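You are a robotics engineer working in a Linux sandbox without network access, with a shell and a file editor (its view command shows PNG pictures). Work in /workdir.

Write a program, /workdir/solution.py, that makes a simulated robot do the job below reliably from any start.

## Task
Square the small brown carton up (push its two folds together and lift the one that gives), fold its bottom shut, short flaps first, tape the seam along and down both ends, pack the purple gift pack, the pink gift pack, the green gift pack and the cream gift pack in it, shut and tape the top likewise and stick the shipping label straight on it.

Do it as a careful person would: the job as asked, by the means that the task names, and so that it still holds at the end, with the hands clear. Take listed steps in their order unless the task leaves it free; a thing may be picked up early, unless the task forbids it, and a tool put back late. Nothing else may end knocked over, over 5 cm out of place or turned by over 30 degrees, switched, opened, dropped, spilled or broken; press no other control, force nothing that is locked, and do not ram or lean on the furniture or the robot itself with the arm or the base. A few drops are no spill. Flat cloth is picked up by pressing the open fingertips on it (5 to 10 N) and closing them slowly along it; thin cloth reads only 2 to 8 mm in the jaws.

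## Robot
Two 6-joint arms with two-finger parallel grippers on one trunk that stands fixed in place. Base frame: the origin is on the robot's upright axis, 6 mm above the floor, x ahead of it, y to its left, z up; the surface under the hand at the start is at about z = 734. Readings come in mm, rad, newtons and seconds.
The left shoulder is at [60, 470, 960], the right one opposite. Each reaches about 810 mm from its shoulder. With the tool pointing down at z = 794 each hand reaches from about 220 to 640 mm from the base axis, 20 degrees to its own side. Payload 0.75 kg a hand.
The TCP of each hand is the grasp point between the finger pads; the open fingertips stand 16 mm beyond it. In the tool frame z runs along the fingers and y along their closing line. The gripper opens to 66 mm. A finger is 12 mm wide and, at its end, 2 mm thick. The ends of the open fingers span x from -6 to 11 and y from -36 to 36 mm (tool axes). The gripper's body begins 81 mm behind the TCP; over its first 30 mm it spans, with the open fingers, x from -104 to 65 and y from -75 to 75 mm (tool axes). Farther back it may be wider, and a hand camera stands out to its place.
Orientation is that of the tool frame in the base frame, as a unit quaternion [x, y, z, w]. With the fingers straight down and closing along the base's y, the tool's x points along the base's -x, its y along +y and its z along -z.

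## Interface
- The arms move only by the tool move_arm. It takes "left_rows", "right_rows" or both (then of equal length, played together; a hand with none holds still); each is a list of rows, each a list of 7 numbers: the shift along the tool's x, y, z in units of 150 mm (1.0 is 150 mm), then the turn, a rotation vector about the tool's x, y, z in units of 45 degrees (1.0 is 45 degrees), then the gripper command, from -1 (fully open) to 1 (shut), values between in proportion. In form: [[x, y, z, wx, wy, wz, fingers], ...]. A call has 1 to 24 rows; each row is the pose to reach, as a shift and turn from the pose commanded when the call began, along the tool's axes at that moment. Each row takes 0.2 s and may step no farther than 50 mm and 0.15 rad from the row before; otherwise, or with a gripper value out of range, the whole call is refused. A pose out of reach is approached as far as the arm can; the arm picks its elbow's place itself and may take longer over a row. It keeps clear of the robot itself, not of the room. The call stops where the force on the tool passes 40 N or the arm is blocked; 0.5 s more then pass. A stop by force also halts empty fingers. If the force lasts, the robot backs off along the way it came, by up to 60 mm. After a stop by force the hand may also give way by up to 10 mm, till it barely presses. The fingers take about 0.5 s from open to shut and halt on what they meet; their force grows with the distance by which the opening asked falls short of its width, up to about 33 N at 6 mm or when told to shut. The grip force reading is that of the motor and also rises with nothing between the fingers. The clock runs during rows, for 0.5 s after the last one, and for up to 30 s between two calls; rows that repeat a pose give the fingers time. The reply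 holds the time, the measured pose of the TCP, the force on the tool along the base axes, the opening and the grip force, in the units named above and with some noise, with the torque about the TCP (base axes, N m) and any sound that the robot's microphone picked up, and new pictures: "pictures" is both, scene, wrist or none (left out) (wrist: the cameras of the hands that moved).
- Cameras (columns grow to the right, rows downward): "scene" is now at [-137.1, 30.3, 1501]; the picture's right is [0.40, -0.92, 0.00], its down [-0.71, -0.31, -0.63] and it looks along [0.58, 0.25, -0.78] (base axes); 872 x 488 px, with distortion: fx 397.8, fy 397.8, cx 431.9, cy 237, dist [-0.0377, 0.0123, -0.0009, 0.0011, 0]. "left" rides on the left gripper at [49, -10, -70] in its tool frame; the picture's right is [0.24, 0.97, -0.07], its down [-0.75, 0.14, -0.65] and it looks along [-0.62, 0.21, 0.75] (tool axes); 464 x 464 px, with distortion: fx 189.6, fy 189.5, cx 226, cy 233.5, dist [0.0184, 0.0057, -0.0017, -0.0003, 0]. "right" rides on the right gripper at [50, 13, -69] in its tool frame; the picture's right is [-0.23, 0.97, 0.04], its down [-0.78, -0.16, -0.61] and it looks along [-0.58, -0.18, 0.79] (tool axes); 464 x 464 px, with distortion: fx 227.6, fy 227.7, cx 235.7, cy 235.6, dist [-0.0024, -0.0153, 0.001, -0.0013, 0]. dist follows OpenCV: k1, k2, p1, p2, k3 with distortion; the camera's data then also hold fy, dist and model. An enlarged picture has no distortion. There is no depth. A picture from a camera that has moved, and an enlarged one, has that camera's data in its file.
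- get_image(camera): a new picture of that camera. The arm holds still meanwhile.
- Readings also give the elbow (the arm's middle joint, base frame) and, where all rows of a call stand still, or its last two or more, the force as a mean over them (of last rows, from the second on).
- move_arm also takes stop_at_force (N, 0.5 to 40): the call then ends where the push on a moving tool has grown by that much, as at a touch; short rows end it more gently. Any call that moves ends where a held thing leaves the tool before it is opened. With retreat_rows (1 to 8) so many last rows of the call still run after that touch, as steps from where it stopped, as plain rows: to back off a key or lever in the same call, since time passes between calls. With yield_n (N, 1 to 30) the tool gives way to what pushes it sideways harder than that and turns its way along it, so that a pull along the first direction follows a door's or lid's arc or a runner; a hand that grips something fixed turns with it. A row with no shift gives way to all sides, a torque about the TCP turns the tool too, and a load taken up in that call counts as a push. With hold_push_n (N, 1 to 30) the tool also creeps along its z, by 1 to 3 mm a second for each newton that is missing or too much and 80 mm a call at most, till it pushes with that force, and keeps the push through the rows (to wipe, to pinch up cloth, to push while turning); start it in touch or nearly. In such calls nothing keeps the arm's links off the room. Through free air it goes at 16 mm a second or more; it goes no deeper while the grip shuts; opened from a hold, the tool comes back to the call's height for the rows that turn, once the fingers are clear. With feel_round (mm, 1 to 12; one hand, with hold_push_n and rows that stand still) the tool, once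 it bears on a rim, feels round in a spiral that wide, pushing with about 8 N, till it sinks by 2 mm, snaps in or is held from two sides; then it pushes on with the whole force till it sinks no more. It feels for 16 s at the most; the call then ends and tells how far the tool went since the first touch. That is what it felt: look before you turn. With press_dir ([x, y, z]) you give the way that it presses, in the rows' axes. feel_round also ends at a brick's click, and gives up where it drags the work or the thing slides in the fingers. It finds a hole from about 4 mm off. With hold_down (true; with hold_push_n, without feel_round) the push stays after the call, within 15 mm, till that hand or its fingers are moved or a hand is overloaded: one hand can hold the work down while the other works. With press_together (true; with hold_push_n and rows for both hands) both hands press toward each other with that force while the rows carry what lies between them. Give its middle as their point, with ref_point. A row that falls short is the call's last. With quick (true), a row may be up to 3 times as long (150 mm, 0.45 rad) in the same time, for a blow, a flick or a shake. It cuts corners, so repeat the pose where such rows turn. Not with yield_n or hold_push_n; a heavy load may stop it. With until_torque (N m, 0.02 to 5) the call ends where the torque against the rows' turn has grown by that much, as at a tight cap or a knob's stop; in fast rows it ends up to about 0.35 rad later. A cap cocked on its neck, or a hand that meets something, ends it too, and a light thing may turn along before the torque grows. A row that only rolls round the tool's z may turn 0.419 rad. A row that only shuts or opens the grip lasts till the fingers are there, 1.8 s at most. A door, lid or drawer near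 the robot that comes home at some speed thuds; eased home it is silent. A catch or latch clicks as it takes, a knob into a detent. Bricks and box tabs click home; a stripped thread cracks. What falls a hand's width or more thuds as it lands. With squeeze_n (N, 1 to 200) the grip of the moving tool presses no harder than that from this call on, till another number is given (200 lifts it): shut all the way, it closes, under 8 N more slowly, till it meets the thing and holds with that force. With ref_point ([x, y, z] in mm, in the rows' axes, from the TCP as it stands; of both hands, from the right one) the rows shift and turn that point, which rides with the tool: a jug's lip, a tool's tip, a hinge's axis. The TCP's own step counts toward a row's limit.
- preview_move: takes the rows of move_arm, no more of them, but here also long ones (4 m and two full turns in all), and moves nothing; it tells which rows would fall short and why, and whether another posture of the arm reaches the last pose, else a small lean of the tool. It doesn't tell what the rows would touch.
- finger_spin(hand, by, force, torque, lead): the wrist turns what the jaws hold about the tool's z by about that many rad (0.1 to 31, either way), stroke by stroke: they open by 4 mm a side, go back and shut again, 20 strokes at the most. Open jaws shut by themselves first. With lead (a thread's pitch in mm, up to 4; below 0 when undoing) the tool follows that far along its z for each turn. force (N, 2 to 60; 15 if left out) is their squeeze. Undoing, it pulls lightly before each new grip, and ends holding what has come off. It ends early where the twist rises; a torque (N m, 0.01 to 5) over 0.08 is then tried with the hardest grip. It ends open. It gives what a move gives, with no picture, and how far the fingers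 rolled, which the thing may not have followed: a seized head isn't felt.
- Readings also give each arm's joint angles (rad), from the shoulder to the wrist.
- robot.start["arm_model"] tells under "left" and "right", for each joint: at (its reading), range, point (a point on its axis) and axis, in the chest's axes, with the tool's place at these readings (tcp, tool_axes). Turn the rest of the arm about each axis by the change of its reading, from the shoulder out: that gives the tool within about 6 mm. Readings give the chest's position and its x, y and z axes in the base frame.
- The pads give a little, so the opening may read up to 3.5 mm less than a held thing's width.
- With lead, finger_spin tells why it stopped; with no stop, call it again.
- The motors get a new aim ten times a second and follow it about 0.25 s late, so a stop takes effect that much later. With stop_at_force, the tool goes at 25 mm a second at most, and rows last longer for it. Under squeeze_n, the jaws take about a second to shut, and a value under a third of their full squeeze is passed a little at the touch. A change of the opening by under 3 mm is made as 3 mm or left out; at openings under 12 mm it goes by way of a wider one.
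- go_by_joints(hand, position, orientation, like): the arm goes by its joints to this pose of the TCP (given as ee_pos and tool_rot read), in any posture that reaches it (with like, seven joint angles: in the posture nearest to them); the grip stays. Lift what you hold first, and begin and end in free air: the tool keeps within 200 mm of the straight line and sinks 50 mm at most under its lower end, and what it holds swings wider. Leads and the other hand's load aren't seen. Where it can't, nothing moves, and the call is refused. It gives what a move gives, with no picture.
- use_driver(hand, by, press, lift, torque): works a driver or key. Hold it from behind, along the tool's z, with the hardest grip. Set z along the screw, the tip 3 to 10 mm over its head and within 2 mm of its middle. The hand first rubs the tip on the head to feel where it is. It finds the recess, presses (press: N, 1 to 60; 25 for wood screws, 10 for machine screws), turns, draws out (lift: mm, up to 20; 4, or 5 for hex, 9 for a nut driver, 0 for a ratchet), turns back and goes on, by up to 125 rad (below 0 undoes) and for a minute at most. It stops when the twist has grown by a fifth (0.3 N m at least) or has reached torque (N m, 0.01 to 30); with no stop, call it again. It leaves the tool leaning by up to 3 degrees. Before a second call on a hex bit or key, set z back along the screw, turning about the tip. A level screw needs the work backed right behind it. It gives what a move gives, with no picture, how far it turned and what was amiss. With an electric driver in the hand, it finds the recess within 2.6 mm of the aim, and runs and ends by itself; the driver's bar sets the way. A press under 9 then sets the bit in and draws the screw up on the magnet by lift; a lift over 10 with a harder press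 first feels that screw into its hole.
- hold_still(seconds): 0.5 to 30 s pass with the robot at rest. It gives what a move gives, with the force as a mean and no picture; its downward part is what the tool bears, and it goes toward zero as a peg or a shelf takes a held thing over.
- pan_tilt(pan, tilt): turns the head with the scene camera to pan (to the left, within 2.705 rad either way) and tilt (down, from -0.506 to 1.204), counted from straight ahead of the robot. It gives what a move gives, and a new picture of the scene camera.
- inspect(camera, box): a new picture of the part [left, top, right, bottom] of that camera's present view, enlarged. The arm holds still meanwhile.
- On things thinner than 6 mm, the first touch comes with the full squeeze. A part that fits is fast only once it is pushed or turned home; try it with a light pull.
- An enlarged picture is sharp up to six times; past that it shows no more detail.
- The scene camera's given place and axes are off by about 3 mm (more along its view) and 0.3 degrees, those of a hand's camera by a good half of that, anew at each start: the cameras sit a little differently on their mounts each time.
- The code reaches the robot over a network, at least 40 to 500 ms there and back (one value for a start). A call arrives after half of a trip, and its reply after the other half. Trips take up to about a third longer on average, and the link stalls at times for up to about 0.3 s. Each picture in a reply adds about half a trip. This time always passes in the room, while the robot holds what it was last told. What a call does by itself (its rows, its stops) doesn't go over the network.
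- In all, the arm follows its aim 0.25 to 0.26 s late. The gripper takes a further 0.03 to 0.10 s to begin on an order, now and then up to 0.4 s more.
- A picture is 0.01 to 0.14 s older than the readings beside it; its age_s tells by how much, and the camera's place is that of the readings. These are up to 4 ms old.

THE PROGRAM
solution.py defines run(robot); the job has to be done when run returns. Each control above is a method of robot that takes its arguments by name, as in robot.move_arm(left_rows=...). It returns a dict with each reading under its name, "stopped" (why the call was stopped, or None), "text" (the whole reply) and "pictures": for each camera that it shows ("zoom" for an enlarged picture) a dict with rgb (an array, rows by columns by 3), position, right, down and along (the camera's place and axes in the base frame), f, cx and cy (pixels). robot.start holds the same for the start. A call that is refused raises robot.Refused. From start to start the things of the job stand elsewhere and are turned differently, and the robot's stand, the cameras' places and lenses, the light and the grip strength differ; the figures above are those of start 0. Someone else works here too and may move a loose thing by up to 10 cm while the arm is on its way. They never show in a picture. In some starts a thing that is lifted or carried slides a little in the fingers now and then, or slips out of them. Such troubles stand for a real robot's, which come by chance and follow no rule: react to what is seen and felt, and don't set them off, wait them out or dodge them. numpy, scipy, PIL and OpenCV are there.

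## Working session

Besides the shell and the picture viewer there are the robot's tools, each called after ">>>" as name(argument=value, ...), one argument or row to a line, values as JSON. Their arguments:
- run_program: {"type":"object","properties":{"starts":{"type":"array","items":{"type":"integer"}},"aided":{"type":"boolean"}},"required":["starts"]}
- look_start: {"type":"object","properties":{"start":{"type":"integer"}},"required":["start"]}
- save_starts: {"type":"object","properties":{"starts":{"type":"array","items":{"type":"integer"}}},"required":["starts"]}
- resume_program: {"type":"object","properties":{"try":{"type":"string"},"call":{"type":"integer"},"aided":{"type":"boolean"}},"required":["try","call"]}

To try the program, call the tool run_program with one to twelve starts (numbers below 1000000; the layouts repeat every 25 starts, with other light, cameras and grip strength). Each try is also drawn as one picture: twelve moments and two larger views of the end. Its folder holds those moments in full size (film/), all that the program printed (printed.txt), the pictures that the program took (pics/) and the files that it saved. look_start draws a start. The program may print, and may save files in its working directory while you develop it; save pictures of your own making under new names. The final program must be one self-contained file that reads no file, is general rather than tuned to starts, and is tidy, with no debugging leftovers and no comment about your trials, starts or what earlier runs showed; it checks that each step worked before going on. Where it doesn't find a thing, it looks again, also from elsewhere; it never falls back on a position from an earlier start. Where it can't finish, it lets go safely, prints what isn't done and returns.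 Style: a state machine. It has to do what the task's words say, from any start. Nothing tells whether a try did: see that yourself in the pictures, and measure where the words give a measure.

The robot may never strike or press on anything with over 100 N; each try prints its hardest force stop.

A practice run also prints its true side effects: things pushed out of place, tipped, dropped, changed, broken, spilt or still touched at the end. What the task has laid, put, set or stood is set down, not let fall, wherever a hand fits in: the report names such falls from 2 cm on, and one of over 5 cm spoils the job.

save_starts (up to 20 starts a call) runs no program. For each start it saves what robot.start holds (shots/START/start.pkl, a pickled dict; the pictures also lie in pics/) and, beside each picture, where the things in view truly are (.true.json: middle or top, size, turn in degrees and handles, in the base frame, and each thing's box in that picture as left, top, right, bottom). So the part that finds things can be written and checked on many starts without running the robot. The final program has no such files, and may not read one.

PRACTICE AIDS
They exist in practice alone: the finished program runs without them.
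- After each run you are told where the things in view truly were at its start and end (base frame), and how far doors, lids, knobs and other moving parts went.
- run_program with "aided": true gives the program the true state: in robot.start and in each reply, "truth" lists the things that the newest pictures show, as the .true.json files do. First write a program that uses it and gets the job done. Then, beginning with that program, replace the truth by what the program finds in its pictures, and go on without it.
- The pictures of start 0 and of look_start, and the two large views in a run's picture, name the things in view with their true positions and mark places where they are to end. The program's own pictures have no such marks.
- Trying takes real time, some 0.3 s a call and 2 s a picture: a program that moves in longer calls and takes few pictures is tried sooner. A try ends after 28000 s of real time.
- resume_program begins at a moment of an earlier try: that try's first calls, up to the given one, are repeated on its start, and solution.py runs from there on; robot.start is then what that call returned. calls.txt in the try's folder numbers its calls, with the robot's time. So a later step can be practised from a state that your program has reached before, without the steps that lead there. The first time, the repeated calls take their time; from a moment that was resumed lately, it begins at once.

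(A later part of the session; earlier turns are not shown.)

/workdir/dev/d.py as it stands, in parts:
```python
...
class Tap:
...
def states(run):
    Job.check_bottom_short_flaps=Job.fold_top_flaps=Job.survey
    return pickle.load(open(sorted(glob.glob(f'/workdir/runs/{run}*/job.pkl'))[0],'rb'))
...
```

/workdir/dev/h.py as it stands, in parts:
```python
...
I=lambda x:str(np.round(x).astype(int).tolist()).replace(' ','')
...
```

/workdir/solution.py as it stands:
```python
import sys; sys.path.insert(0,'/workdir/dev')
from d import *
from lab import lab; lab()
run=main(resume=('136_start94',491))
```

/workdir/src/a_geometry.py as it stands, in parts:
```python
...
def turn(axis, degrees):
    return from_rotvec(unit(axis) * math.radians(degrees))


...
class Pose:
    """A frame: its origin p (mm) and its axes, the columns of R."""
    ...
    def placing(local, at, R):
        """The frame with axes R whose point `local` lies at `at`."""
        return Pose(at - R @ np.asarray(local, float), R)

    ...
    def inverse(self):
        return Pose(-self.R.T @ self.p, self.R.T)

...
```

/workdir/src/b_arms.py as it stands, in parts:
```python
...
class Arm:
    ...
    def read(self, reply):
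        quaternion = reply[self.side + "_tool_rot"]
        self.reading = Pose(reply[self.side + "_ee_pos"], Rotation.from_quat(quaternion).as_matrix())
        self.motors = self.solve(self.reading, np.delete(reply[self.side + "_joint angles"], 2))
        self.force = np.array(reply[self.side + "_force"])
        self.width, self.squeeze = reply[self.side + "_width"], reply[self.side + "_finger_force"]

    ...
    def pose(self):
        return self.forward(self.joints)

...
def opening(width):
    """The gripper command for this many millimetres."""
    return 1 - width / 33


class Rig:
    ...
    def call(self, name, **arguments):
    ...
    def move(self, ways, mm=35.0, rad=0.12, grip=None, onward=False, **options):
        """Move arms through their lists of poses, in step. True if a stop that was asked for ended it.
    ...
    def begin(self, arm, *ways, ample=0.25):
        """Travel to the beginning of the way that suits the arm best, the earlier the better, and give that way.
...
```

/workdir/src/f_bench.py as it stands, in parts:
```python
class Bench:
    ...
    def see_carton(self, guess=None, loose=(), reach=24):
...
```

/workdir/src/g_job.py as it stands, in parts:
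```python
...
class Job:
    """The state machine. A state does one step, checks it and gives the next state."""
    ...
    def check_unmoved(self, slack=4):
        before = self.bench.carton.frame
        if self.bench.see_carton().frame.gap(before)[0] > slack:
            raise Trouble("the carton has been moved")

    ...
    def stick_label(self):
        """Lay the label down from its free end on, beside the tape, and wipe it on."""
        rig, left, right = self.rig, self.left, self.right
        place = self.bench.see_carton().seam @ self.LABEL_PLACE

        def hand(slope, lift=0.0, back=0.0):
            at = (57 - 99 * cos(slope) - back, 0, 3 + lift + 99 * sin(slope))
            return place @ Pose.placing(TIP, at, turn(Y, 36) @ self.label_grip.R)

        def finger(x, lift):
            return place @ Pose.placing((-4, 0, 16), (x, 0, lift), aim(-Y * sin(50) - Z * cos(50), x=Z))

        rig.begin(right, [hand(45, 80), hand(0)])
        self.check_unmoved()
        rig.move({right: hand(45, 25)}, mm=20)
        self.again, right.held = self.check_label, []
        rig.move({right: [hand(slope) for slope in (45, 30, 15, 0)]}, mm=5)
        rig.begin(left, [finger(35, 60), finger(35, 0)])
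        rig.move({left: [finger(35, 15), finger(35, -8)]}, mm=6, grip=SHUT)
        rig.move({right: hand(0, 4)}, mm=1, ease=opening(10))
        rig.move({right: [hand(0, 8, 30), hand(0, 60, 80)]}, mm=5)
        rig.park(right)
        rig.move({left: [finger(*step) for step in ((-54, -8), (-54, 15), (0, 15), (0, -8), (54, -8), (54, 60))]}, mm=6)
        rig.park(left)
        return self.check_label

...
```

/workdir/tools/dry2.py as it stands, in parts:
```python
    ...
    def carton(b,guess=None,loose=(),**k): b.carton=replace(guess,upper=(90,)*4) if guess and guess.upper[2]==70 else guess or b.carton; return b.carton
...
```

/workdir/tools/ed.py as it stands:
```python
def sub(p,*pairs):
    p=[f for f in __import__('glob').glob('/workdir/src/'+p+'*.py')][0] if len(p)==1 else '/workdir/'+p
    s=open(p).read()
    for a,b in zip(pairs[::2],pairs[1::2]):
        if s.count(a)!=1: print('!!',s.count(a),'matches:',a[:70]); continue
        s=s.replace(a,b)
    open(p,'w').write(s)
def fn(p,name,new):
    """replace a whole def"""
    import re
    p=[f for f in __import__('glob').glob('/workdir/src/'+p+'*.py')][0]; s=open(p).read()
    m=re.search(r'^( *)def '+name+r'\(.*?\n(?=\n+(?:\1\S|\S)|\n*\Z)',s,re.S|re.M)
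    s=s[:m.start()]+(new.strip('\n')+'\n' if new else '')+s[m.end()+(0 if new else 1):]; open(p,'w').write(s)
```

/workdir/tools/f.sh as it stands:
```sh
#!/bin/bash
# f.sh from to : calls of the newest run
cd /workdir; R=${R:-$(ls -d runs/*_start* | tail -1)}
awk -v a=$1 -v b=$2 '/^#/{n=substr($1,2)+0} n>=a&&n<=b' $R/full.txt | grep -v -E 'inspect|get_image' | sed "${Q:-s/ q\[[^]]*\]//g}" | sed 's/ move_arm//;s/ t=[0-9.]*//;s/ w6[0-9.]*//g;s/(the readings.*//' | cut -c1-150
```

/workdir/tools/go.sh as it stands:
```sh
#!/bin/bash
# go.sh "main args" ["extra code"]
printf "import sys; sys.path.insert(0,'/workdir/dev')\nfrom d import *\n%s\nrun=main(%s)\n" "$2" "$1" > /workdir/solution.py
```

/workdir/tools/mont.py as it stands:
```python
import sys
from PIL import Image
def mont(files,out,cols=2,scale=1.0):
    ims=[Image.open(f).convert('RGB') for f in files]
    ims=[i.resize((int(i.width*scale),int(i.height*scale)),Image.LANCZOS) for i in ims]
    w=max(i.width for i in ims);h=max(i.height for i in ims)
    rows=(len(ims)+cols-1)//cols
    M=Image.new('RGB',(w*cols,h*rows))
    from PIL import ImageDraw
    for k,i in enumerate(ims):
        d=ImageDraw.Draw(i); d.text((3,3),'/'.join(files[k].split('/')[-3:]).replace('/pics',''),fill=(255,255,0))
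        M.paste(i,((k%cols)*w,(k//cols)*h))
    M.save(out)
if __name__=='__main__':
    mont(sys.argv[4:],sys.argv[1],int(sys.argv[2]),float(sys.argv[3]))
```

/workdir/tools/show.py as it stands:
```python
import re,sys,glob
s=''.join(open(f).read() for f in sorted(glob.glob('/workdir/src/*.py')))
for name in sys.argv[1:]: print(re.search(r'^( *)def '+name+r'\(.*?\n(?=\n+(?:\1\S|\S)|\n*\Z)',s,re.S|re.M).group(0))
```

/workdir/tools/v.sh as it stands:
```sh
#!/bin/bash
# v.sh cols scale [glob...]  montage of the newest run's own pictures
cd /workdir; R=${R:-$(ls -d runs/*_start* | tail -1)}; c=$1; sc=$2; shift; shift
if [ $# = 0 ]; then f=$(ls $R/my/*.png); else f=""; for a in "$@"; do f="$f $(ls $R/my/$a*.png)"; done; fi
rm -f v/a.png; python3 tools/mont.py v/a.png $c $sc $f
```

View /workdir/v/a.png

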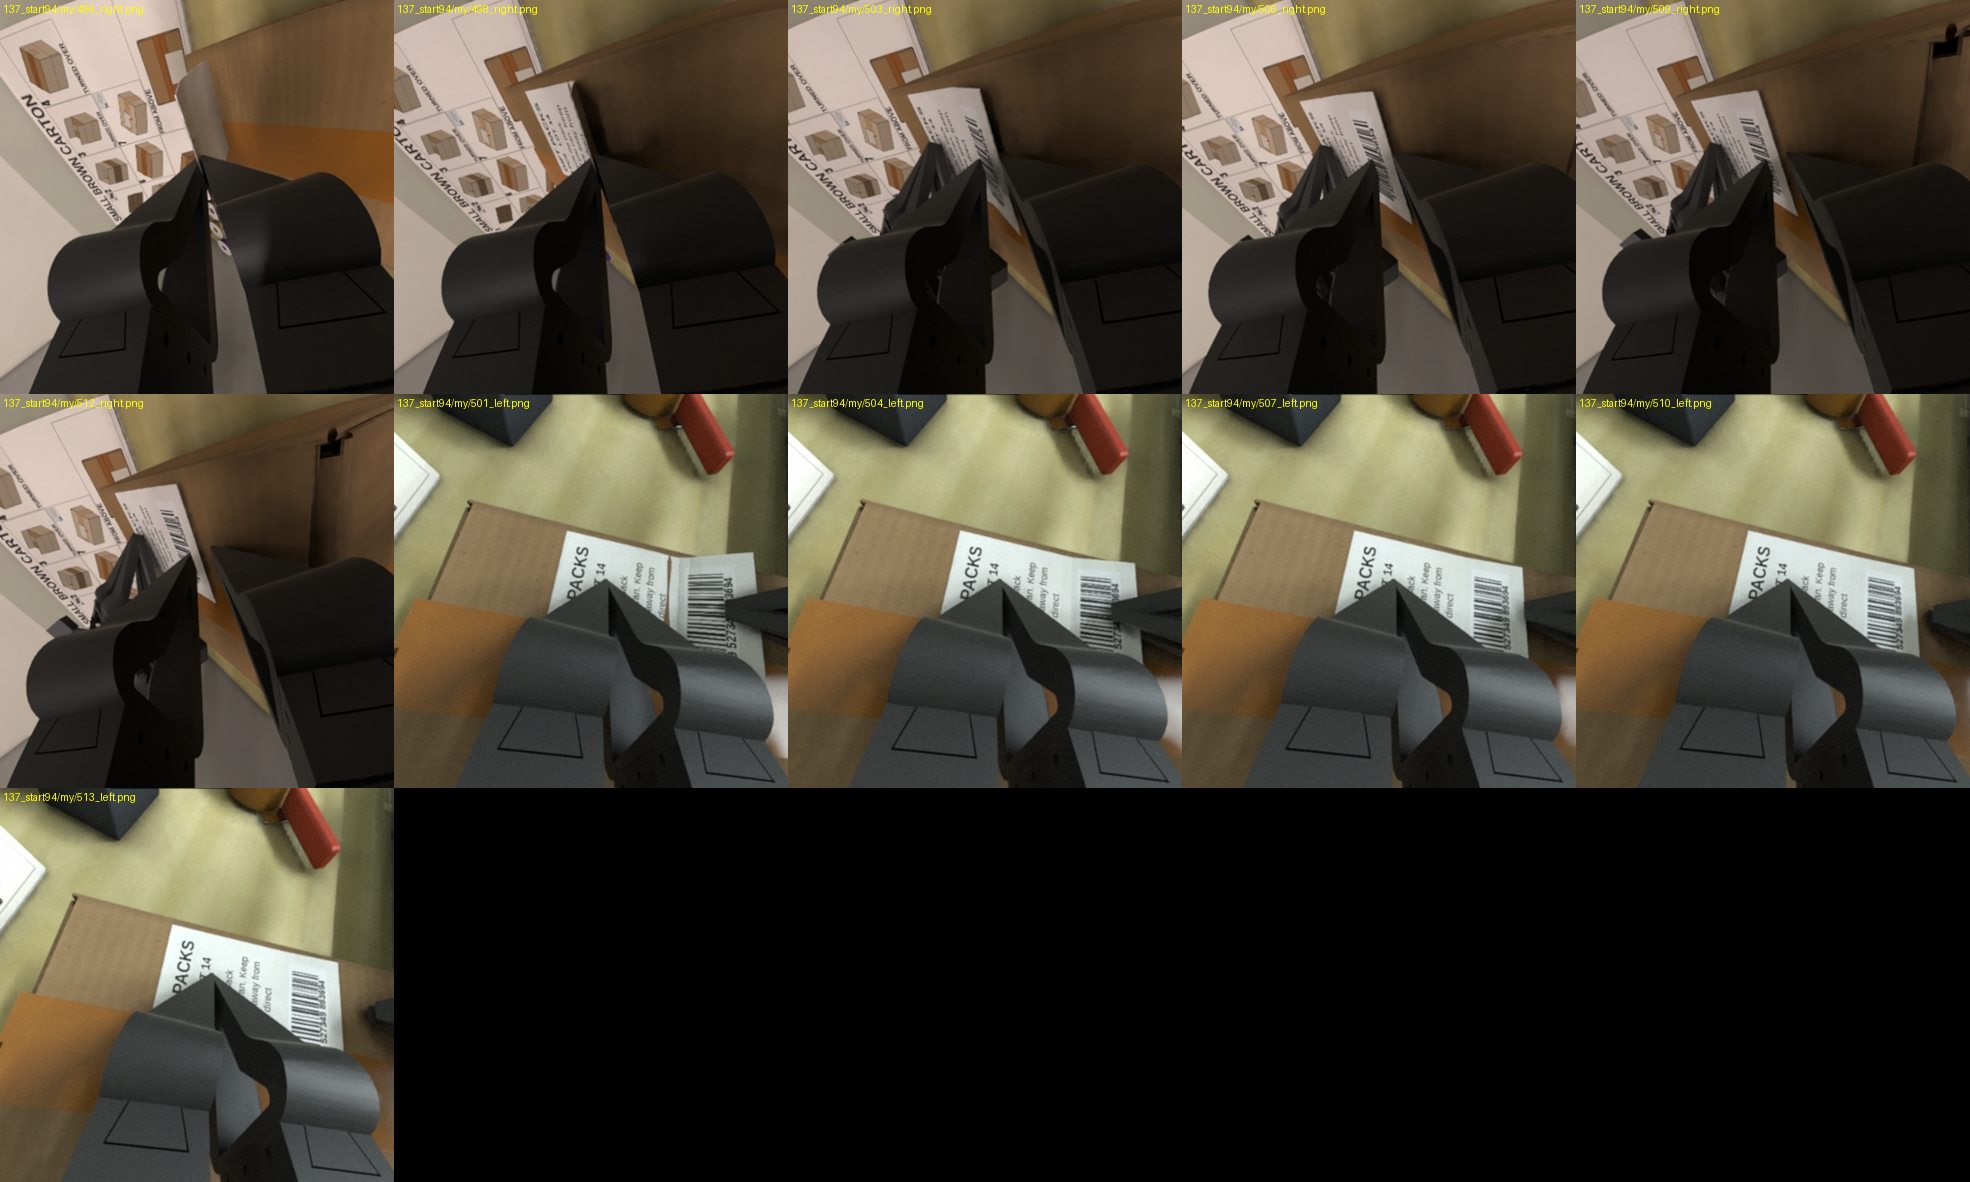

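```bash
cd /workdir && grep -E "^ *(499|500)\b" runs/136_start94/calls.txt | cut -c1-600; python3 tools/show.py commands rows halted
```

```text
499 1068.7 s move_arm
500 1073.7 s move_arm
    def commands(self, poses, start=None):
        """Poses to command so that the lagging joints pass through the given ones."""
        q = self.solve(start or self.pose, self.joints)
        lead = self.solve(self.command, self.motors) + self.zero - q
        out = []
        for pose in poses:
            step = self.solve(pose, q) - q
            q = q + step
            sag, lag = self.droop(q)
            full = sag + np.sign(step) * lag
            lead = sag + (lead - sag) * np.exp(-np.abs(step).max() / 0.08)
            span = np.where((full - lead) * step > 0, 0.004, 0.05)
            lead = lead + (full - lead) * (1 - np.exp(-np.abs(step) / span))
            out.append(self.forward(q - self.zero + lead))
        return out

    def rows(self, commands, grips):
        back = self.command.inverse()
        steps = [back @ pose for pose in commands]
        return [[*(s.p / 150).tolist(), *(rotvec(s.R) / (math.pi / 4)).tolist(), float(g)] for s, g in zip(steps, grips)]

    def halted(self, on_line, commands):
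        """Work out what is commanded after a stop; but for a stop on a row's line, that is only roughly known."""
        self.command = self.reading
        self.astray |= not on_line
        if on_line and len(commands) > 1:
            along = commands[-1].p - commands[-2].p
            part = (self.reading.p - commands[-1].p) @ along / max(along @ along, 1e-6)
            self.command = commands[-1].shifted(part * along)
```

```bash
cd /workdir && cat > dev/lab.py <<'EOF'
from d import *
def lab(body):
  def stick_label(self):
    rig, left, right = self.rig, self.left, self.right
    place = self.bench.see_carton().seam @ self.LABEL_PLACE
    def hand(slope, lift=0.0, back=0.0):
        at = (57 - 99 * cos(slope) - back, 0, 3 + lift + 99 * sin(slope))
        return place @ Pose.placing(TIP, at, turn(Y, 36) @ self.label_grip.R)
    def finger(x, lift):
        return place @ Pose.placing((-4, 0, 16), (x, 0, lift), aim(-Y * sin(50) - Z * cos(50), x=Z))
    def look(t):
        rig.call('get_image',camera='right'); rig.call('get_image',camera='left'); T=rig.robot.T
        print(t,rig.robot.n,'tip',I(place.inverse()@(right.pose@TIP)),'F',I(right.force),I(left.force),'w',right.width,*[I(place.inverse()@vec(*T[n]['centre'])) for n in('shipping label','small brown carton') if n in T])
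    rig.begin(right, [hand(45, 80), hand(0)])
    self.check_unmoved()
    rig.move({right: hand(45, 25)}, mm=20)
    self.again, right.held = None, []
    exec(body,{**globals(),**locals()})
  Job.stick_label=stick_label
ORIG='''
rig.move({right: [hand(slope) for slope in (45, 30, 15, 0)]}, mm=5)
rig.begin(left, [finger(35, 60), finger(35, 0)])
rig.move({left: [finger(35, 15), finger(35, -8)]}, mm=6, grip=SHUT)
rig.move({right: hand(0, 4)}, mm=1, ease=opening(10))
'''
EOF
tools/go.sh "resume=('136_start94',491)" "from lab import *; lab(ORIG+'rig.move({right: hand(0, 8, 30)}, mm=5); look(30)')"
```

```text
(no output)
```

>>> resume_program(
  try="136_start94",
  call=491,
)

```text
start 94: the program ran to its end; ended at 1072 s after 11 calls; force stops 0; side effects: order label is still touched; picture: runs/138_start94/film.png
truly, at the start (base frame, mm): small brown carton middle [421.0, 93.0, 733.0], turned -104.0 degrees; purple gift pack middle [230.0, 465.0, 749.0], turned 85.0 degrees; small brown carton inside top [378.0, 104.0, 820.0], turned -104.0 degrees; pink gift pack middle [418.0, 347.0, 749.0], turned -101.0 degrees; green gift pack middle [541.0, 399.0, 749.0], turned 65.0 degrees; cream gift pack middle [325.0, 361.0, 749.0], turned 62.0 degrees; shipping label middle [589.0, -218.0, 806.0], turned -99.0 degrees; small brown carton back bottom flap middle [289.0, -48.0, 743.0], turned to 0.0 degrees (shut 90.0, open 0.0); small brown carton front bottom flap middle [330.0, 116.0, 733.0], turned to 0.0 degrees (shut 90.0, open 0.0); small brown carton left bottom flap middle [343.0, 149.0, 740.0], turned to 0.0 degrees (shut 90.0, open 0.0); small brown carton back wall middle [380.0, -71.0, 743.0], turned to 178.0 degrees (shut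 90.0, open 0.0); small brown carton left wall middle [430.0, 127.0, 740.0], turned to 2.0 degrees (shut 90.0, open 0.0); small brown carton back top flap middle [471.0, -94.0, 743.0], turned to 0.0 degrees (shut 90.0, open 0.0); small brown carton front top flap middle [512.0, 70.0, 733.0], turned to 0.0 degrees (shut 90.0, open 0.0); small brown carton left top flap middle [517.0, 105.0, 740.0], turned to 0.0 degrees (shut 90.0, open 0.0); pink ribbon reel middle [665.0, 406.0, 742.0], turned -97.0 degrees
truly, at the end (base frame, mm): small brown carton middle [391.0, -1.0, 783.0], turned -174.0 degrees; purple gift pack middle [324.0, 68.0, 756.0], turned 97.0 degrees; green gift pack middle [310.0, 77.0, 792.0], turned 97.0 degrees; shipping label middle [389.0, 41.0, 837.0], turned -84.0 degrees; small brown carton front top flap middle [386.0, 42.0, 834.0], turned to 90.1 degrees (shut 90.0, open 0.0); small brown carton right top flap middle [302.0, 78.0, 830.0], turned to 89.8 degrees (shut 90.0, open 0.0); small brown carton left top flap middle [458.0, 93.0, 830.0], turned to 89.9 degrees (shut 90.0, open 0.0); small brown carton back top flap middle [374.0, 129.0, 834.0], turned to 90.1 degrees (shut 90.0, open 0.0); small brown carton right wall middle [259.0, 73.0, 783.0], turned to 89.0 degrees (shut 90.0, open 0.0); small brown carton left wall middle [501.0, 98.0, 783.0], turned to 89.0 degrees (shut 90.0, open 0.0); small brown carton back wall middle [370.0, 172.0, 783.0], turned to 91.0 degrees (shut 90.0, open 0.0); carton leaflet middle [729.0, 134.0, 864.0], turned -91.0 degrees; label feeder middle [615.0, -222.0, 769.0], turned -99.0 degrees; red tape gun middle [388.0, -346.0, 760.0], turned -56.0 degrees; pink ribbon reel middle [665.0, 406.0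, 742.0], turned -97.0 degrees
truly, parts that move: small brown carton back bottom flap turns from 90 (shut) to 0 (open) degrees: 0 at the start, 0 to 0 on the way, 0 at the end; small brown carton front bottom flap turns from 90 (shut) to 0 (open) degrees: 0 at the start, 0 to 0 on the way, 0 at the end; small brown carton left bottom flap turns from 90 (shut) to 0 (open) degrees: 0 at the start, 0 to 0 on the way, 0 at the end; small brown carton back wall turns from 90 (shut) to 0 (open) degrees: 178 at the start, 91 to 178 on the way, 91 at the end; small brown carton left wall turns from 90 (shut) to 0 (open) degrees: 2 at the start, 2 to 89 on the way, 89 at the end; small brown carton back top flap turns from 90 (shut) to 0 (open) degrees: 0 at the start, 0 to 90.1 on the way, 90.1 at the end; small brown carton front top flap turns from 90 (shut) to 0 (open) degrees: 0 at the start, 0 to 90.1 on the way, 90.1 at the end; small brown carton left top flap turns from 90 (shut) to 0 (open) degrees: 0 at the start, 0 to 89.9 on the way, 89.9 at the end
```

```bash
cd /workdir && cat runs/138_start94/out.txt | cut -c1-200; R=runs/138_start94 tools/f.sh 495 501; R=runs/138_start94 tools/v.sh 2 1 '*right' '*left'
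```

```text
30 502 tip [-73,-1,8] F [2,9,-4] [0,-1,8] w 10.4
@491 stick_label F12 1s #492C0.53 [385,84,784] yaw95.9 th91.2 [88,91,87,86] #494C0.63 [386,84,784] yaw96.0 th90.9 [88,91,88,87]
@502 END ['stick the label on']
#495 L37 r p[362,44,940] F[0,3,2] w0.2 s26
#496 L37 r p[336,42,858] F[-3,-1,11] w0.2 s26
#497 L37 l p[419,58,905] F[-6,5,0] w0.0 s20
#498 L37 l p[424,55,845] F[0,0,7] w0.0 s20
#499 L37 r p[335,42,850] F[1,0,10] w8.7 s0
#500 L37 r p[304,36,853] F[2,9,-4] w10.4 s0
```

```bash
cd /workdir && cat >> dev/lab.py <<'EOF'
def late(run,n,body):
  def go(robot):
    sys.stdout=open('out.txt','w',buffering=1); tap=Tap(robot,n); job=pickle.loads(states(run)[491]); job.rig.robot=tap; tap.job=self=job
    rig, left, right = job.rig, job.left, job.right
    for a in rig.arms: a.read(robot.start); a.command=a.reading
    right.grip=opening(10); left.grip=SHUT; right.held=[]
    place = self.bench.carton.seam @ self.LABEL_PLACE
    def hand(slope, lift=0.0, back=0.0):
        at = (57 - 99 * cos(slope) - back, 0, 3 + lift + 99 * sin(slope))
        return place @ Pose.placing(TIP, at, turn(Y, 36) @ self.label_grip.R)
    def look(t):
        rig.call('get_image',camera='right'); rig.call('get_image',camera='left'); T=rig.robot.T
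        print(t,rig.robot.n,'tip',I(place.inverse()@(right.pose@TIP)),'F',I(right.force),I(left.force),'w',right.width,*[I(place.inverse()@vec(*T[n]['centre'])) for n in('shipping label','small brown carton') if n in T])
    exec(body,{**globals(),**locals()})
  return go
EOF
printf "import sys; sys.path.insert(0,'/workdir/dev')\nfrom lab import *\nrun=late('136_start94',499,'rig.move({right: hand(0, 8, 25)}, mm=5); look(25)')\n" > solution.py
```

```text
(no output)
```

>>> resume_program(
  try="136_start94",
  call=499,
  aided=true,
)

```text
start 94: the program ran to its end; ended at 1072 s after 3 calls; force stops 0; side effects: order label is still touched; order carton front top is still touched; picture: runs/139_start94/film.png
truly, at the start (base frame, mm): small brown carton middle [421.0, 93.0, 733.0], turned -104.0 degrees; purple gift pack middle [230.0, 465.0, 749.0], turned 85.0 degrees; small brown carton inside top [378.0, 104.0, 820.0], turned -104.0 degrees; pink gift pack middle [418.0, 347.0, 749.0], turned -101.0 degrees; green gift pack middle [541.0, 399.0, 749.0], turned 65.0 degrees; cream gift pack middle [325.0, 361.0, 749.0], turned 62.0 degrees; shipping label middle [589.0, -218.0, 806.0], turned -99.0 degrees; small brown carton back bottom flap middle [289.0, -48.0, 743.0], turned to 0.0 degrees (shut 90.0, open 0.0); small brown carton front bottom flap middle [330.0, 116.0, 733.0], turned to 0.0 degrees (shut 90.0, open 0.0); small brown carton left bottom flap middle [343.0, 149.0, 740.0], turned to 0.0 degrees (shut 90.0, open 0.0); small brown carton back wall middle [380.0, -71.0, 743.0], turned to 178.0 degrees (shut 90.0, open 0.0); small brown carton left wall middle [430.0, 127.0, 740.0], turned to 2.0 degrees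 (shut 90.0, open 0.0); small brown carton back top flap middle [471.0, -94.0, 743.0], turned to 0.0 degrees (shut 90.0, open 0.0); small brown carton front top flap middle [512.0, 70.0, 733.0], turned to 0.0 degrees (shut 90.0, open 0.0); small brown carton left top flap middle [517.0, 105.0, 740.0], turned to 0.0 degrees (shut 90.0, open 0.0); pink ribbon reel middle [665.0, 406.0, 742.0], turned -97.0 degrees
truly, at the end (base frame, mm): small brown carton middle [370.0, -11.0, 783.0], turned -176.0 degrees; shipping label middle [369.0, 33.0, 840.0], turned -85.0 degrees; small brown carton left top flap middle [440.0, 82.0, 830.0], turned to 89.9 degrees (shut 90.0, open 0.0); small brown carton front top flap middle [366.0, 33.0, 834.0], turned to 90.1 degrees (shut 90.0, open 0.0); small brown carton right top flap middle [283.0, 70.0, 830.0], turned to 89.9 degrees (shut 90.0, open 0.0); small brown carton back top flap middle [357.0, 119.0, 834.0], turned to 90.1 degrees (shut 90.0, open 0.0); small brown carton left wall middle [483.0, 86.0, 783.0], turned to 89.0 degrees (shut 90.0, open 0.0); small brown carton right wall middle [240.0, 66.0, 783.0], turned to 89.0 degrees (shut 90.0, open 0.0); small brown carton back wall middle [353.0, 162.0, 783.0], turned to 91.0 degrees (shut 90.0, open 0.0); carton leaflet middle [729.0, 134.0, 864.0], turned -91.0 degrees; label feeder middle [615.0, -222.0, 769.0], turned -99.0 degrees; red tape gun middle [388.0, -346.0, 760.0], turned -56.0 degrees
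truly, parts that move: small brown carton back bottom flap turns from 90 (shut) to 0 (open) degrees: 0 at the start, 0 to 0 on the way, 0 at the end; small brown carton front bottom flap turns from 90 (shut) to 0 (open) degrees: 0 at the start, 0 to 0 on the way, 0 at the end; small brown carton left bottom flap turns from 90 (shut) to 0 (open) degrees: 0 at the start, 0 to 0 on the way, 0 at the end; small brown carton back wall turns from 90 (shut) to 0 (open) degrees: 178 at the start, 91 to 178 on the way, 91 at the end; small brown carton left wall turns from 90 (shut) to 0 (open) degrees: 2 at the start, 2 to 89 on the way, 89 at the end; small brown carton back top flap turns from 90 (shut) to 0 (open) degrees: 0 at the start, 0 to 90.1 on the way, 90.1 at the end; small brown carton front top flap turns from 90 (shut) to 0 (open) degrees: 0 at the start, 0 to 90.1 on the way, 90.1 at the end; small brown carton left top flap turns from 90 (shut) to 0 (open) degrees: 0 at the start, 0 to 89.9 on the way, 89.9 at the end
```

```bash
cd /workdir; cat runs/139_start94/out.txt | cut -c1-200; R=runs/139_start94 tools/v.sh 2 1.4 '*right' '*left'
```

```text
25 502 tip [-62,-4,5] F [7,11,-6] [1,0,8] w 10.0 [-21,-9,4] [-25,-53,-53]
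```

View /workdir/v/a.png

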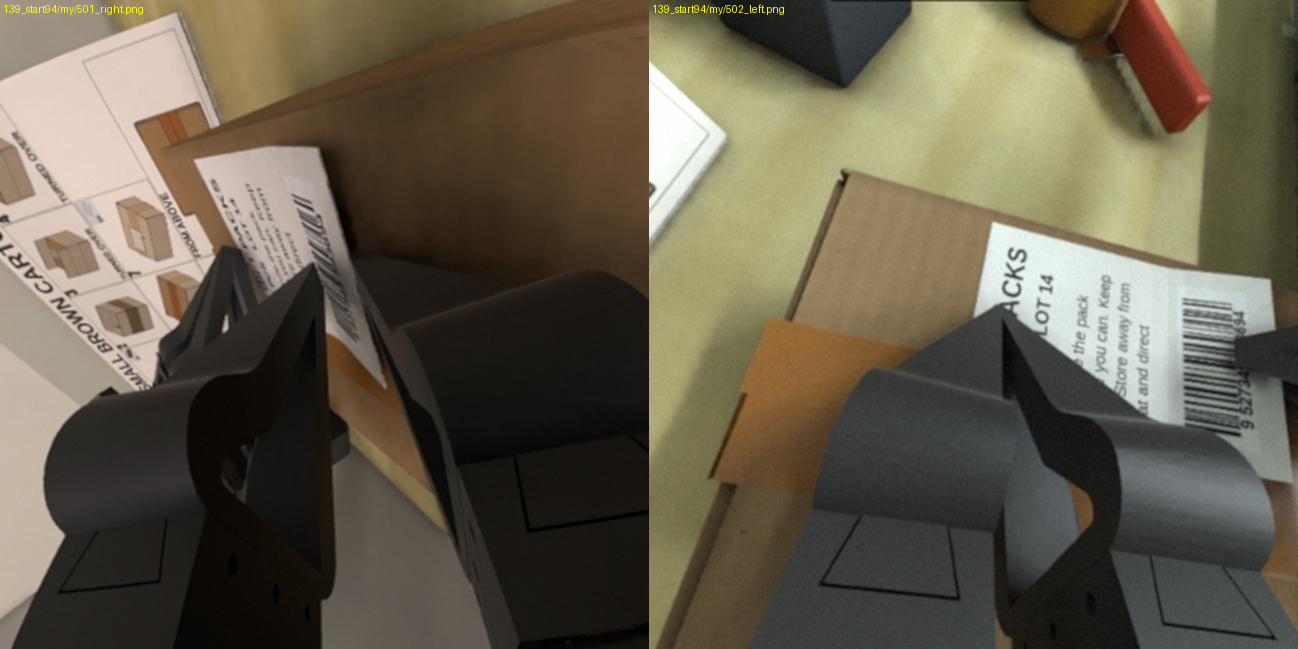

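```bash
cd /workdir && cat >> dev/lab.py <<'EOF'
NEW='''
rig.move({right: [hand(slope) for slope in (45, 30, 15, 3)]}, mm=5); look('laid')
rig.begin(left, [finger(35, 60), finger(35, 0)])
rig.move({left: [finger(35, 15), finger(35, -8)]}, mm=6, grip=SHUT)
rig.move({right: hand(7)}, mm=1, onward=True, ease=opening(10)); look('open')
rig.move({right: hand(7, 2, 15)}, mm=5); look(15)
rig.move({right: hand(7, 4, 30)}, mm=5); look(30)
'''
EOF
tools/go.sh "resume=('136_start94',491)" "from lab import *; lab(NEW)"
```

```text
(no output)
```

>>> resume_program(
  try="136_start94",
  call=491,
  aided=true,
)

```text
start 94: the program ran to its end; ended at 1075 s after 18 calls; force stops 0; side effects: order label is still touched; picture: runs/140_start94/film.png
truly, at the start (base frame, mm): small brown carton middle [421.0, 93.0, 733.0], turned -104.0 degrees; purple gift pack middle [230.0, 465.0, 749.0], turned 85.0 degrees; small brown carton inside top [378.0, 104.0, 820.0], turned -104.0 degrees; pink gift pack middle [418.0, 347.0, 749.0], turned -101.0 degrees; green gift pack middle [541.0, 399.0, 749.0], turned 65.0 degrees; cream gift pack middle [325.0, 361.0, 749.0], turned 62.0 degrees; shipping label middle [589.0, -218.0, 806.0], turned -99.0 degrees; small brown carton back bottom flap middle [289.0, -48.0, 743.0], turned to 0.0 degrees (shut 90.0, open 0.0); small brown carton front bottom flap middle [330.0, 116.0, 733.0], turned to 0.0 degrees (shut 90.0, open 0.0); small brown carton left bottom flap middle [343.0, 149.0, 740.0], turned to 0.0 degrees (shut 90.0, open 0.0); small brown carton back wall middle [380.0, -71.0, 743.0], turned to 178.0 degrees (shut 90.0, open 0.0); small brown carton left wall middle [430.0, 127.0, 740.0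], turned to 2.0 degrees (shut 90.0, open 0.0); small brown carton back top flap middle [471.0, -94.0, 743.0], turned to 0.0 degrees (shut 90.0, open 0.0); small brown carton front top flap middle [512.0, 70.0, 733.0], turned to 0.0 degrees (shut 90.0, open 0.0); small brown carton left top flap middle [517.0, 105.0, 740.0], turned to 0.0 degrees (shut 90.0, open 0.0); pink ribbon reel middle [665.0, 406.0, 742.0], turned -97.0 degrees
truly, at the end (base frame, mm): small brown carton middle [390.0, -2.0, 783.0], turned -174.0 degrees; purple gift pack middle [324.0, 67.0, 756.0], turned 97.0 degrees; shipping label middle [388.0, 41.0, 836.0], turned -84.0 degrees; small brown carton front top flap middle [386.0, 41.0, 834.0], turned to 90.1 degrees (shut 90.0, open 0.0); small brown carton right top flap middle [301.0, 77.0, 830.0], turned to 89.8 degrees (shut 90.0, open 0.0); small brown carton left top flap middle [458.0, 92.0, 830.0], turned to 89.8 degrees (shut 90.0, open 0.0); small brown carton back top flap middle [374.0, 128.0, 834.0], turned to 90.1 degrees (shut 90.0, open 0.0); small brown carton right wall middle [258.0, 72.0, 783.0], turned to 89.0 degrees (shut 90.0, open 0.0); small brown carton left wall middle [501.0, 98.0, 783.0], turned to 89.0 degrees (shut 90.0, open 0.0); small brown carton right bottom flap middle [301.0, 77.0, 737.0], turned to 89.7 degrees (shut 90.0, open 0.0); small brown carton back wall middle [369.0, 171.0, 783.0], turned to 91.0 degrees (shut 90.0, open 0.0); carton leaflet middle [729.0, 134.0, 864.0], turned -91.0 degrees; label feeder middle [615.0, -222.0, 769.0], turned -99.0 degrees; red tape gun middle [388.0, -346.0, 760.0], turned -56.0 degrees; pink ribbon reel middle [665.0, 406.0, 742.0], turned -97.0 degrees
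truly, parts that move: small brown carton back bottom flap turns from 90 (shut) to 0 (open) degrees: 0 at the start, 0 to 0 on the way, 0 at the end; small brown carton front bottom flap turns from 90 (shut) to 0 (open) degrees: 0 at the start, 0 to 0 on the way, 0 at the end; small brown carton left bottom flap turns from 90 (shut) to 0 (open) degrees: 0 at the start, 0 to 0 on the way, 0 at the end; small brown carton back wall turns from 90 (shut) to 0 (open) degrees: 178 at the start, 91 to 178 on the way, 91 at the end; small brown carton left wall turns from 90 (shut) to 0 (open) degrees: 2 at the start, 2 to 89 on the way, 89 at the end; small brown carton back top flap turns from 90 (shut) to 0 (open) degrees: 0 at the start, 0 to 90.1 on the way, 90.1 at the end; small brown carton front top flap turns from 90 (shut) to 0 (open) degrees: 0 at the start, 0 to 90.1 on the way, 90.1 at the end; small brown carton left top flap turns from 90 (shut) to 0 (open) degrees: 0 at the start, 0 to 89.8 on the way, 89.8 at the end
```

```bash
cd /workdir; cat runs/140_start94/out.txt | cut -c1-200; R=runs/140_start94 tools/v.sh 4 0.85 '*right' '*left'
```

```text
laid 498 tip [-41,1,13] F [-3,-1,8] [5,0,2] w 0.2 [1,-3,11] [-4,-46,-53]
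open 503 tip [-43,-2,10] F [0,0,-4] [-2,0,8] w 10.4 [-1,-3,6] [-4,-46,-53]
15 506 tip [-57,0,14] F [3,8,-3] [-1,1,8] w 10.4 [-2,-3,0] [-4,-46,-53]
30 509 tip [-72,1,17] F [2,10,-2] [-2,1,8] w 10.4 [-2,-3,0] [-4,-46,-53]
@491 stick_label F10 1s #492C0.54 #494C0.64
@509 END ['stick the label on']
```

View /workdir/v/a.png

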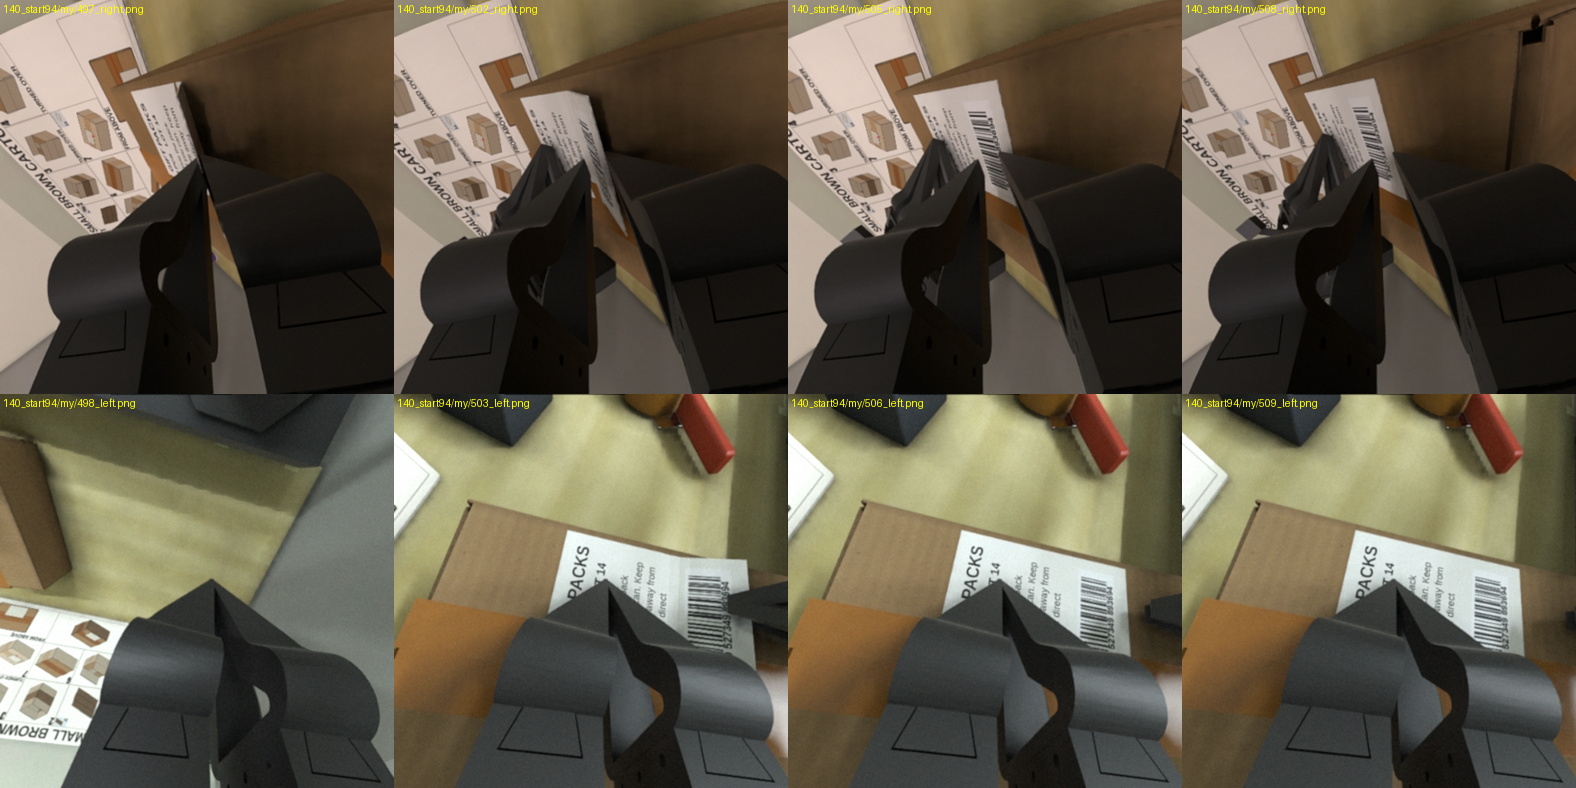

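```bash
cd /workdir && R=runs/136_start92 tools/f.sh 286 316 | cut -c1-150; grep -h "cal0" runs/136_start92/out.txt runs/135_start67/out.txt | cut -c1-140; grep "^#29[0-2] " runs/136_start92/full.txt; grep -h L692 runs/136_start9[0-35-9]/full.txt | grep -o " r p.*"
```

```text
#286 L691 l p[616,432,1122] F[-6,1,-1] w0.0 s16
#287 L691 go_by_joints l p[666,310,1091] F[-6,1,0] w0.0 s17
#288 L691 l p[456,114,906] F[-8,3,2] w0.0 s18
#289 L691 r p[464,-390,956] F[-1,1,2] w0.0 s17
#290 L691 go_by_joints r p[459,-289,921] F[1,1,1] w0.0 s17
#291 L691 r p[322,-166,910] F[2,1,3] w0.0 s17
#292 L692 l p[447,97,873] F[-7,4,3] w0.0 s17 r p[326,-156,887] F[-2,-3,4] w0.0 s17
   !! ["right hand out of reach, approached as far as the arm can: row 2 (row 2: the arm would meet the robot's body; short by 10.0 mm and 0.0 rad)"]
#293 L56 r p[307,-207,929] F[4,2,-6] w0.0 s17
#294 L57 r p[436,-315,937] F[0,0,-3] w0.0 s17
#295 L57 go_by_joints r p[455,-411,944] F[-1,0,-4] w0.0 s17
#296 L57 r p[284,-470,1076] F[0,2,-4] w0.0 s17
#297 L56 l p[468,143,900] F[0,-1,-3] w0.0 s17
#298 L57 l p[627,330,1173] F[8,-1,0] w0.0 s17
#299 L57 go_by_joints l p[601,453,1147] F[8,-1,1] w0.0 s17
#300 L57 l p[285,472,1076] F[5,-1,2] w0.0 s17
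#304 L689 l p[284,471,1076] F[6,-1,2] w0.0 s16 r p[283,-470,1077] F[0,1,-4] w0.0 s17
#305 L691 l p[582,458,1156] F[-6,1,-2] w0.0 s17
#306 L691 go_by_joints l p[623,352,1170] F[-7,2,-1] w0.0 s17
#307 L691 l p[455,111,907] F[-8,4,2] w0.0 s17
#308 L691 r p[475,-403,964] F[0,1,3] w0.0 s17
#309 L691 go_by_joints r p[478,-313,931] F[0,0,2] w0.0 s17
#310 L691 r p[321,-166,911] F[1,1,3] w0.0 s17
#311 L692 l p[438,78,846] F[-7,4,4] w0.0 s17 r p[337,-133,851] F[-2,-3,4] w0.0 s18
#312 L693 l p[440,78,848] F[-3,0,-2] w0.0 s17
#313 L693 l p[440,78,848] F[0,0,-4] w0.0 s17
#314 L694 l p[450,75,919] F[15,15,-3] w0.0 s17 r p[350,-110,919] F[-7,-15,-5] w0.0 s18
#315 L694 l p[450,72,885] F[0,18,1] w0.0 s16 r p[352,-115,884] F[-9,-17,3] w0.0 s18
#316 L694 l p[453,73,826] F[-3,28,12] w0.0 s17 r p[355,-112,832] F[-16,-29,24] w0.0 s17
@19 calibrate_arms F8 16s #39cal0.62 [-1.4 -0.  0.3 1.2 0.3 -3.8] [-3.2 -1.8 1.4 10.4 -2. -1.7][8,7,-4] #40f0.40 #41S0.65
@19 calibrate_arms F7 19s #39cal0.68 [-1.2 -0.4 0.5 1.  0.2 -2.6] [-2.9 -1.9 1.5 10.2 -2.5 -1.8][-2,-4,0] #40f0.41 #41S0.61
#290 L691 go_by_joints r p[459,-289,921] F[1,1,1] w0.0 s17 q[21,3,135,-29,-16,-79]
#291 L691 move_arm r p[322,-166,910] F[2,1,3] w0.0 s17 q[30,16,146,-45,-67,-113]
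#292 L692 move_arm l p[447,97,873] F[-7,4,3] w0.0 s17 q[23,53,74,-101,-87,-72] r p[326,-156,887] F[-2,-3,4] w0.0 s17 q[32,22,144,-42,-69,-115]
 r p[344,-138,854] F[-2,-3,4] w0.0 s26 q[32,32,136,-43,-71,-117]
 r p[349,-128,852] F[-2,-2,4] w0.0 s25 q[34,32,135,-41,-70,-117]
 r p[326,-156,887] F[-2,-3,4] w0.0 s17 q[32,22,144,-42,-69,-115]
 r p[337,-133,851] F[-2,-3,4] w0.0 s18 q[32,33,135,-47,-71,-116]
 r p[338,-126,847] F[-2,-2,3] w0.0 s23 q[36,33,137,-37,-71,-119]
 r p[343,-127,852] F[-2,-3,4] w0.0 s24 q[35,32,136,-38,-70,-117]
 r p[343,-131,857] F[-2,-3,4] w0.0 s26 q[34,31,137,-40,-70,-117]
 r p[344,-127,853] F[-2,-2,4] w0.0 s21 q[35,32,136,-38,-70,-118]
 r p[345,-127,843] F[-2,-2,4] w0.0 s20 q[35,34,135,-40,-71,-118]
 r p[342,-129,853] F[-2,-2,4] w0.0 s25 q[35,32,136,-39,-71,-117]
```

```bash
cd /workdir/tools && python3 - <<'EOF'
from ed import *
sub('g','''for slope in (45, 30, 15, 0)]}, mm=5)''','''for slope in (45, 30, 15, 3)]}, mm=5)''',
'''        rig.move({right: hand(0, 4)}, mm=1, ease=opening(10))
        rig.move({right: [hand(0, 8, 30), hand(0, 60, 80)]}, mm=5)''','''        rig.move({right: hand(8)}, mm=1, onward=True, ease=opening(10))
        rig.move({right: [hand(8, 3, 30), hand(8, 45, 80)]}, mm=5)''',
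'''"""Lay the label down from its free end on, beside the tape, and wipe it on."""''','''"""Lay the label down from its free end on, let go with the fingertips clear of the lid, and wipe it on."""''')
EOF
cd /workdir; python3 tools/dry2.py 3 2>&1 | tail -3 | cut -c1-100 && tools/go.sh "" && cp -r src old/src_141; df -h /workdir | tail -1
```

```text
3 360 at/[380,90,0]/:17 take_gun/r/swing: gz/tak/:0.59 gz/lay/:0.03 gz/put/:0.6 check_gun_back/r/swi
/dev/vda        252G   22G   60G  27% /
```

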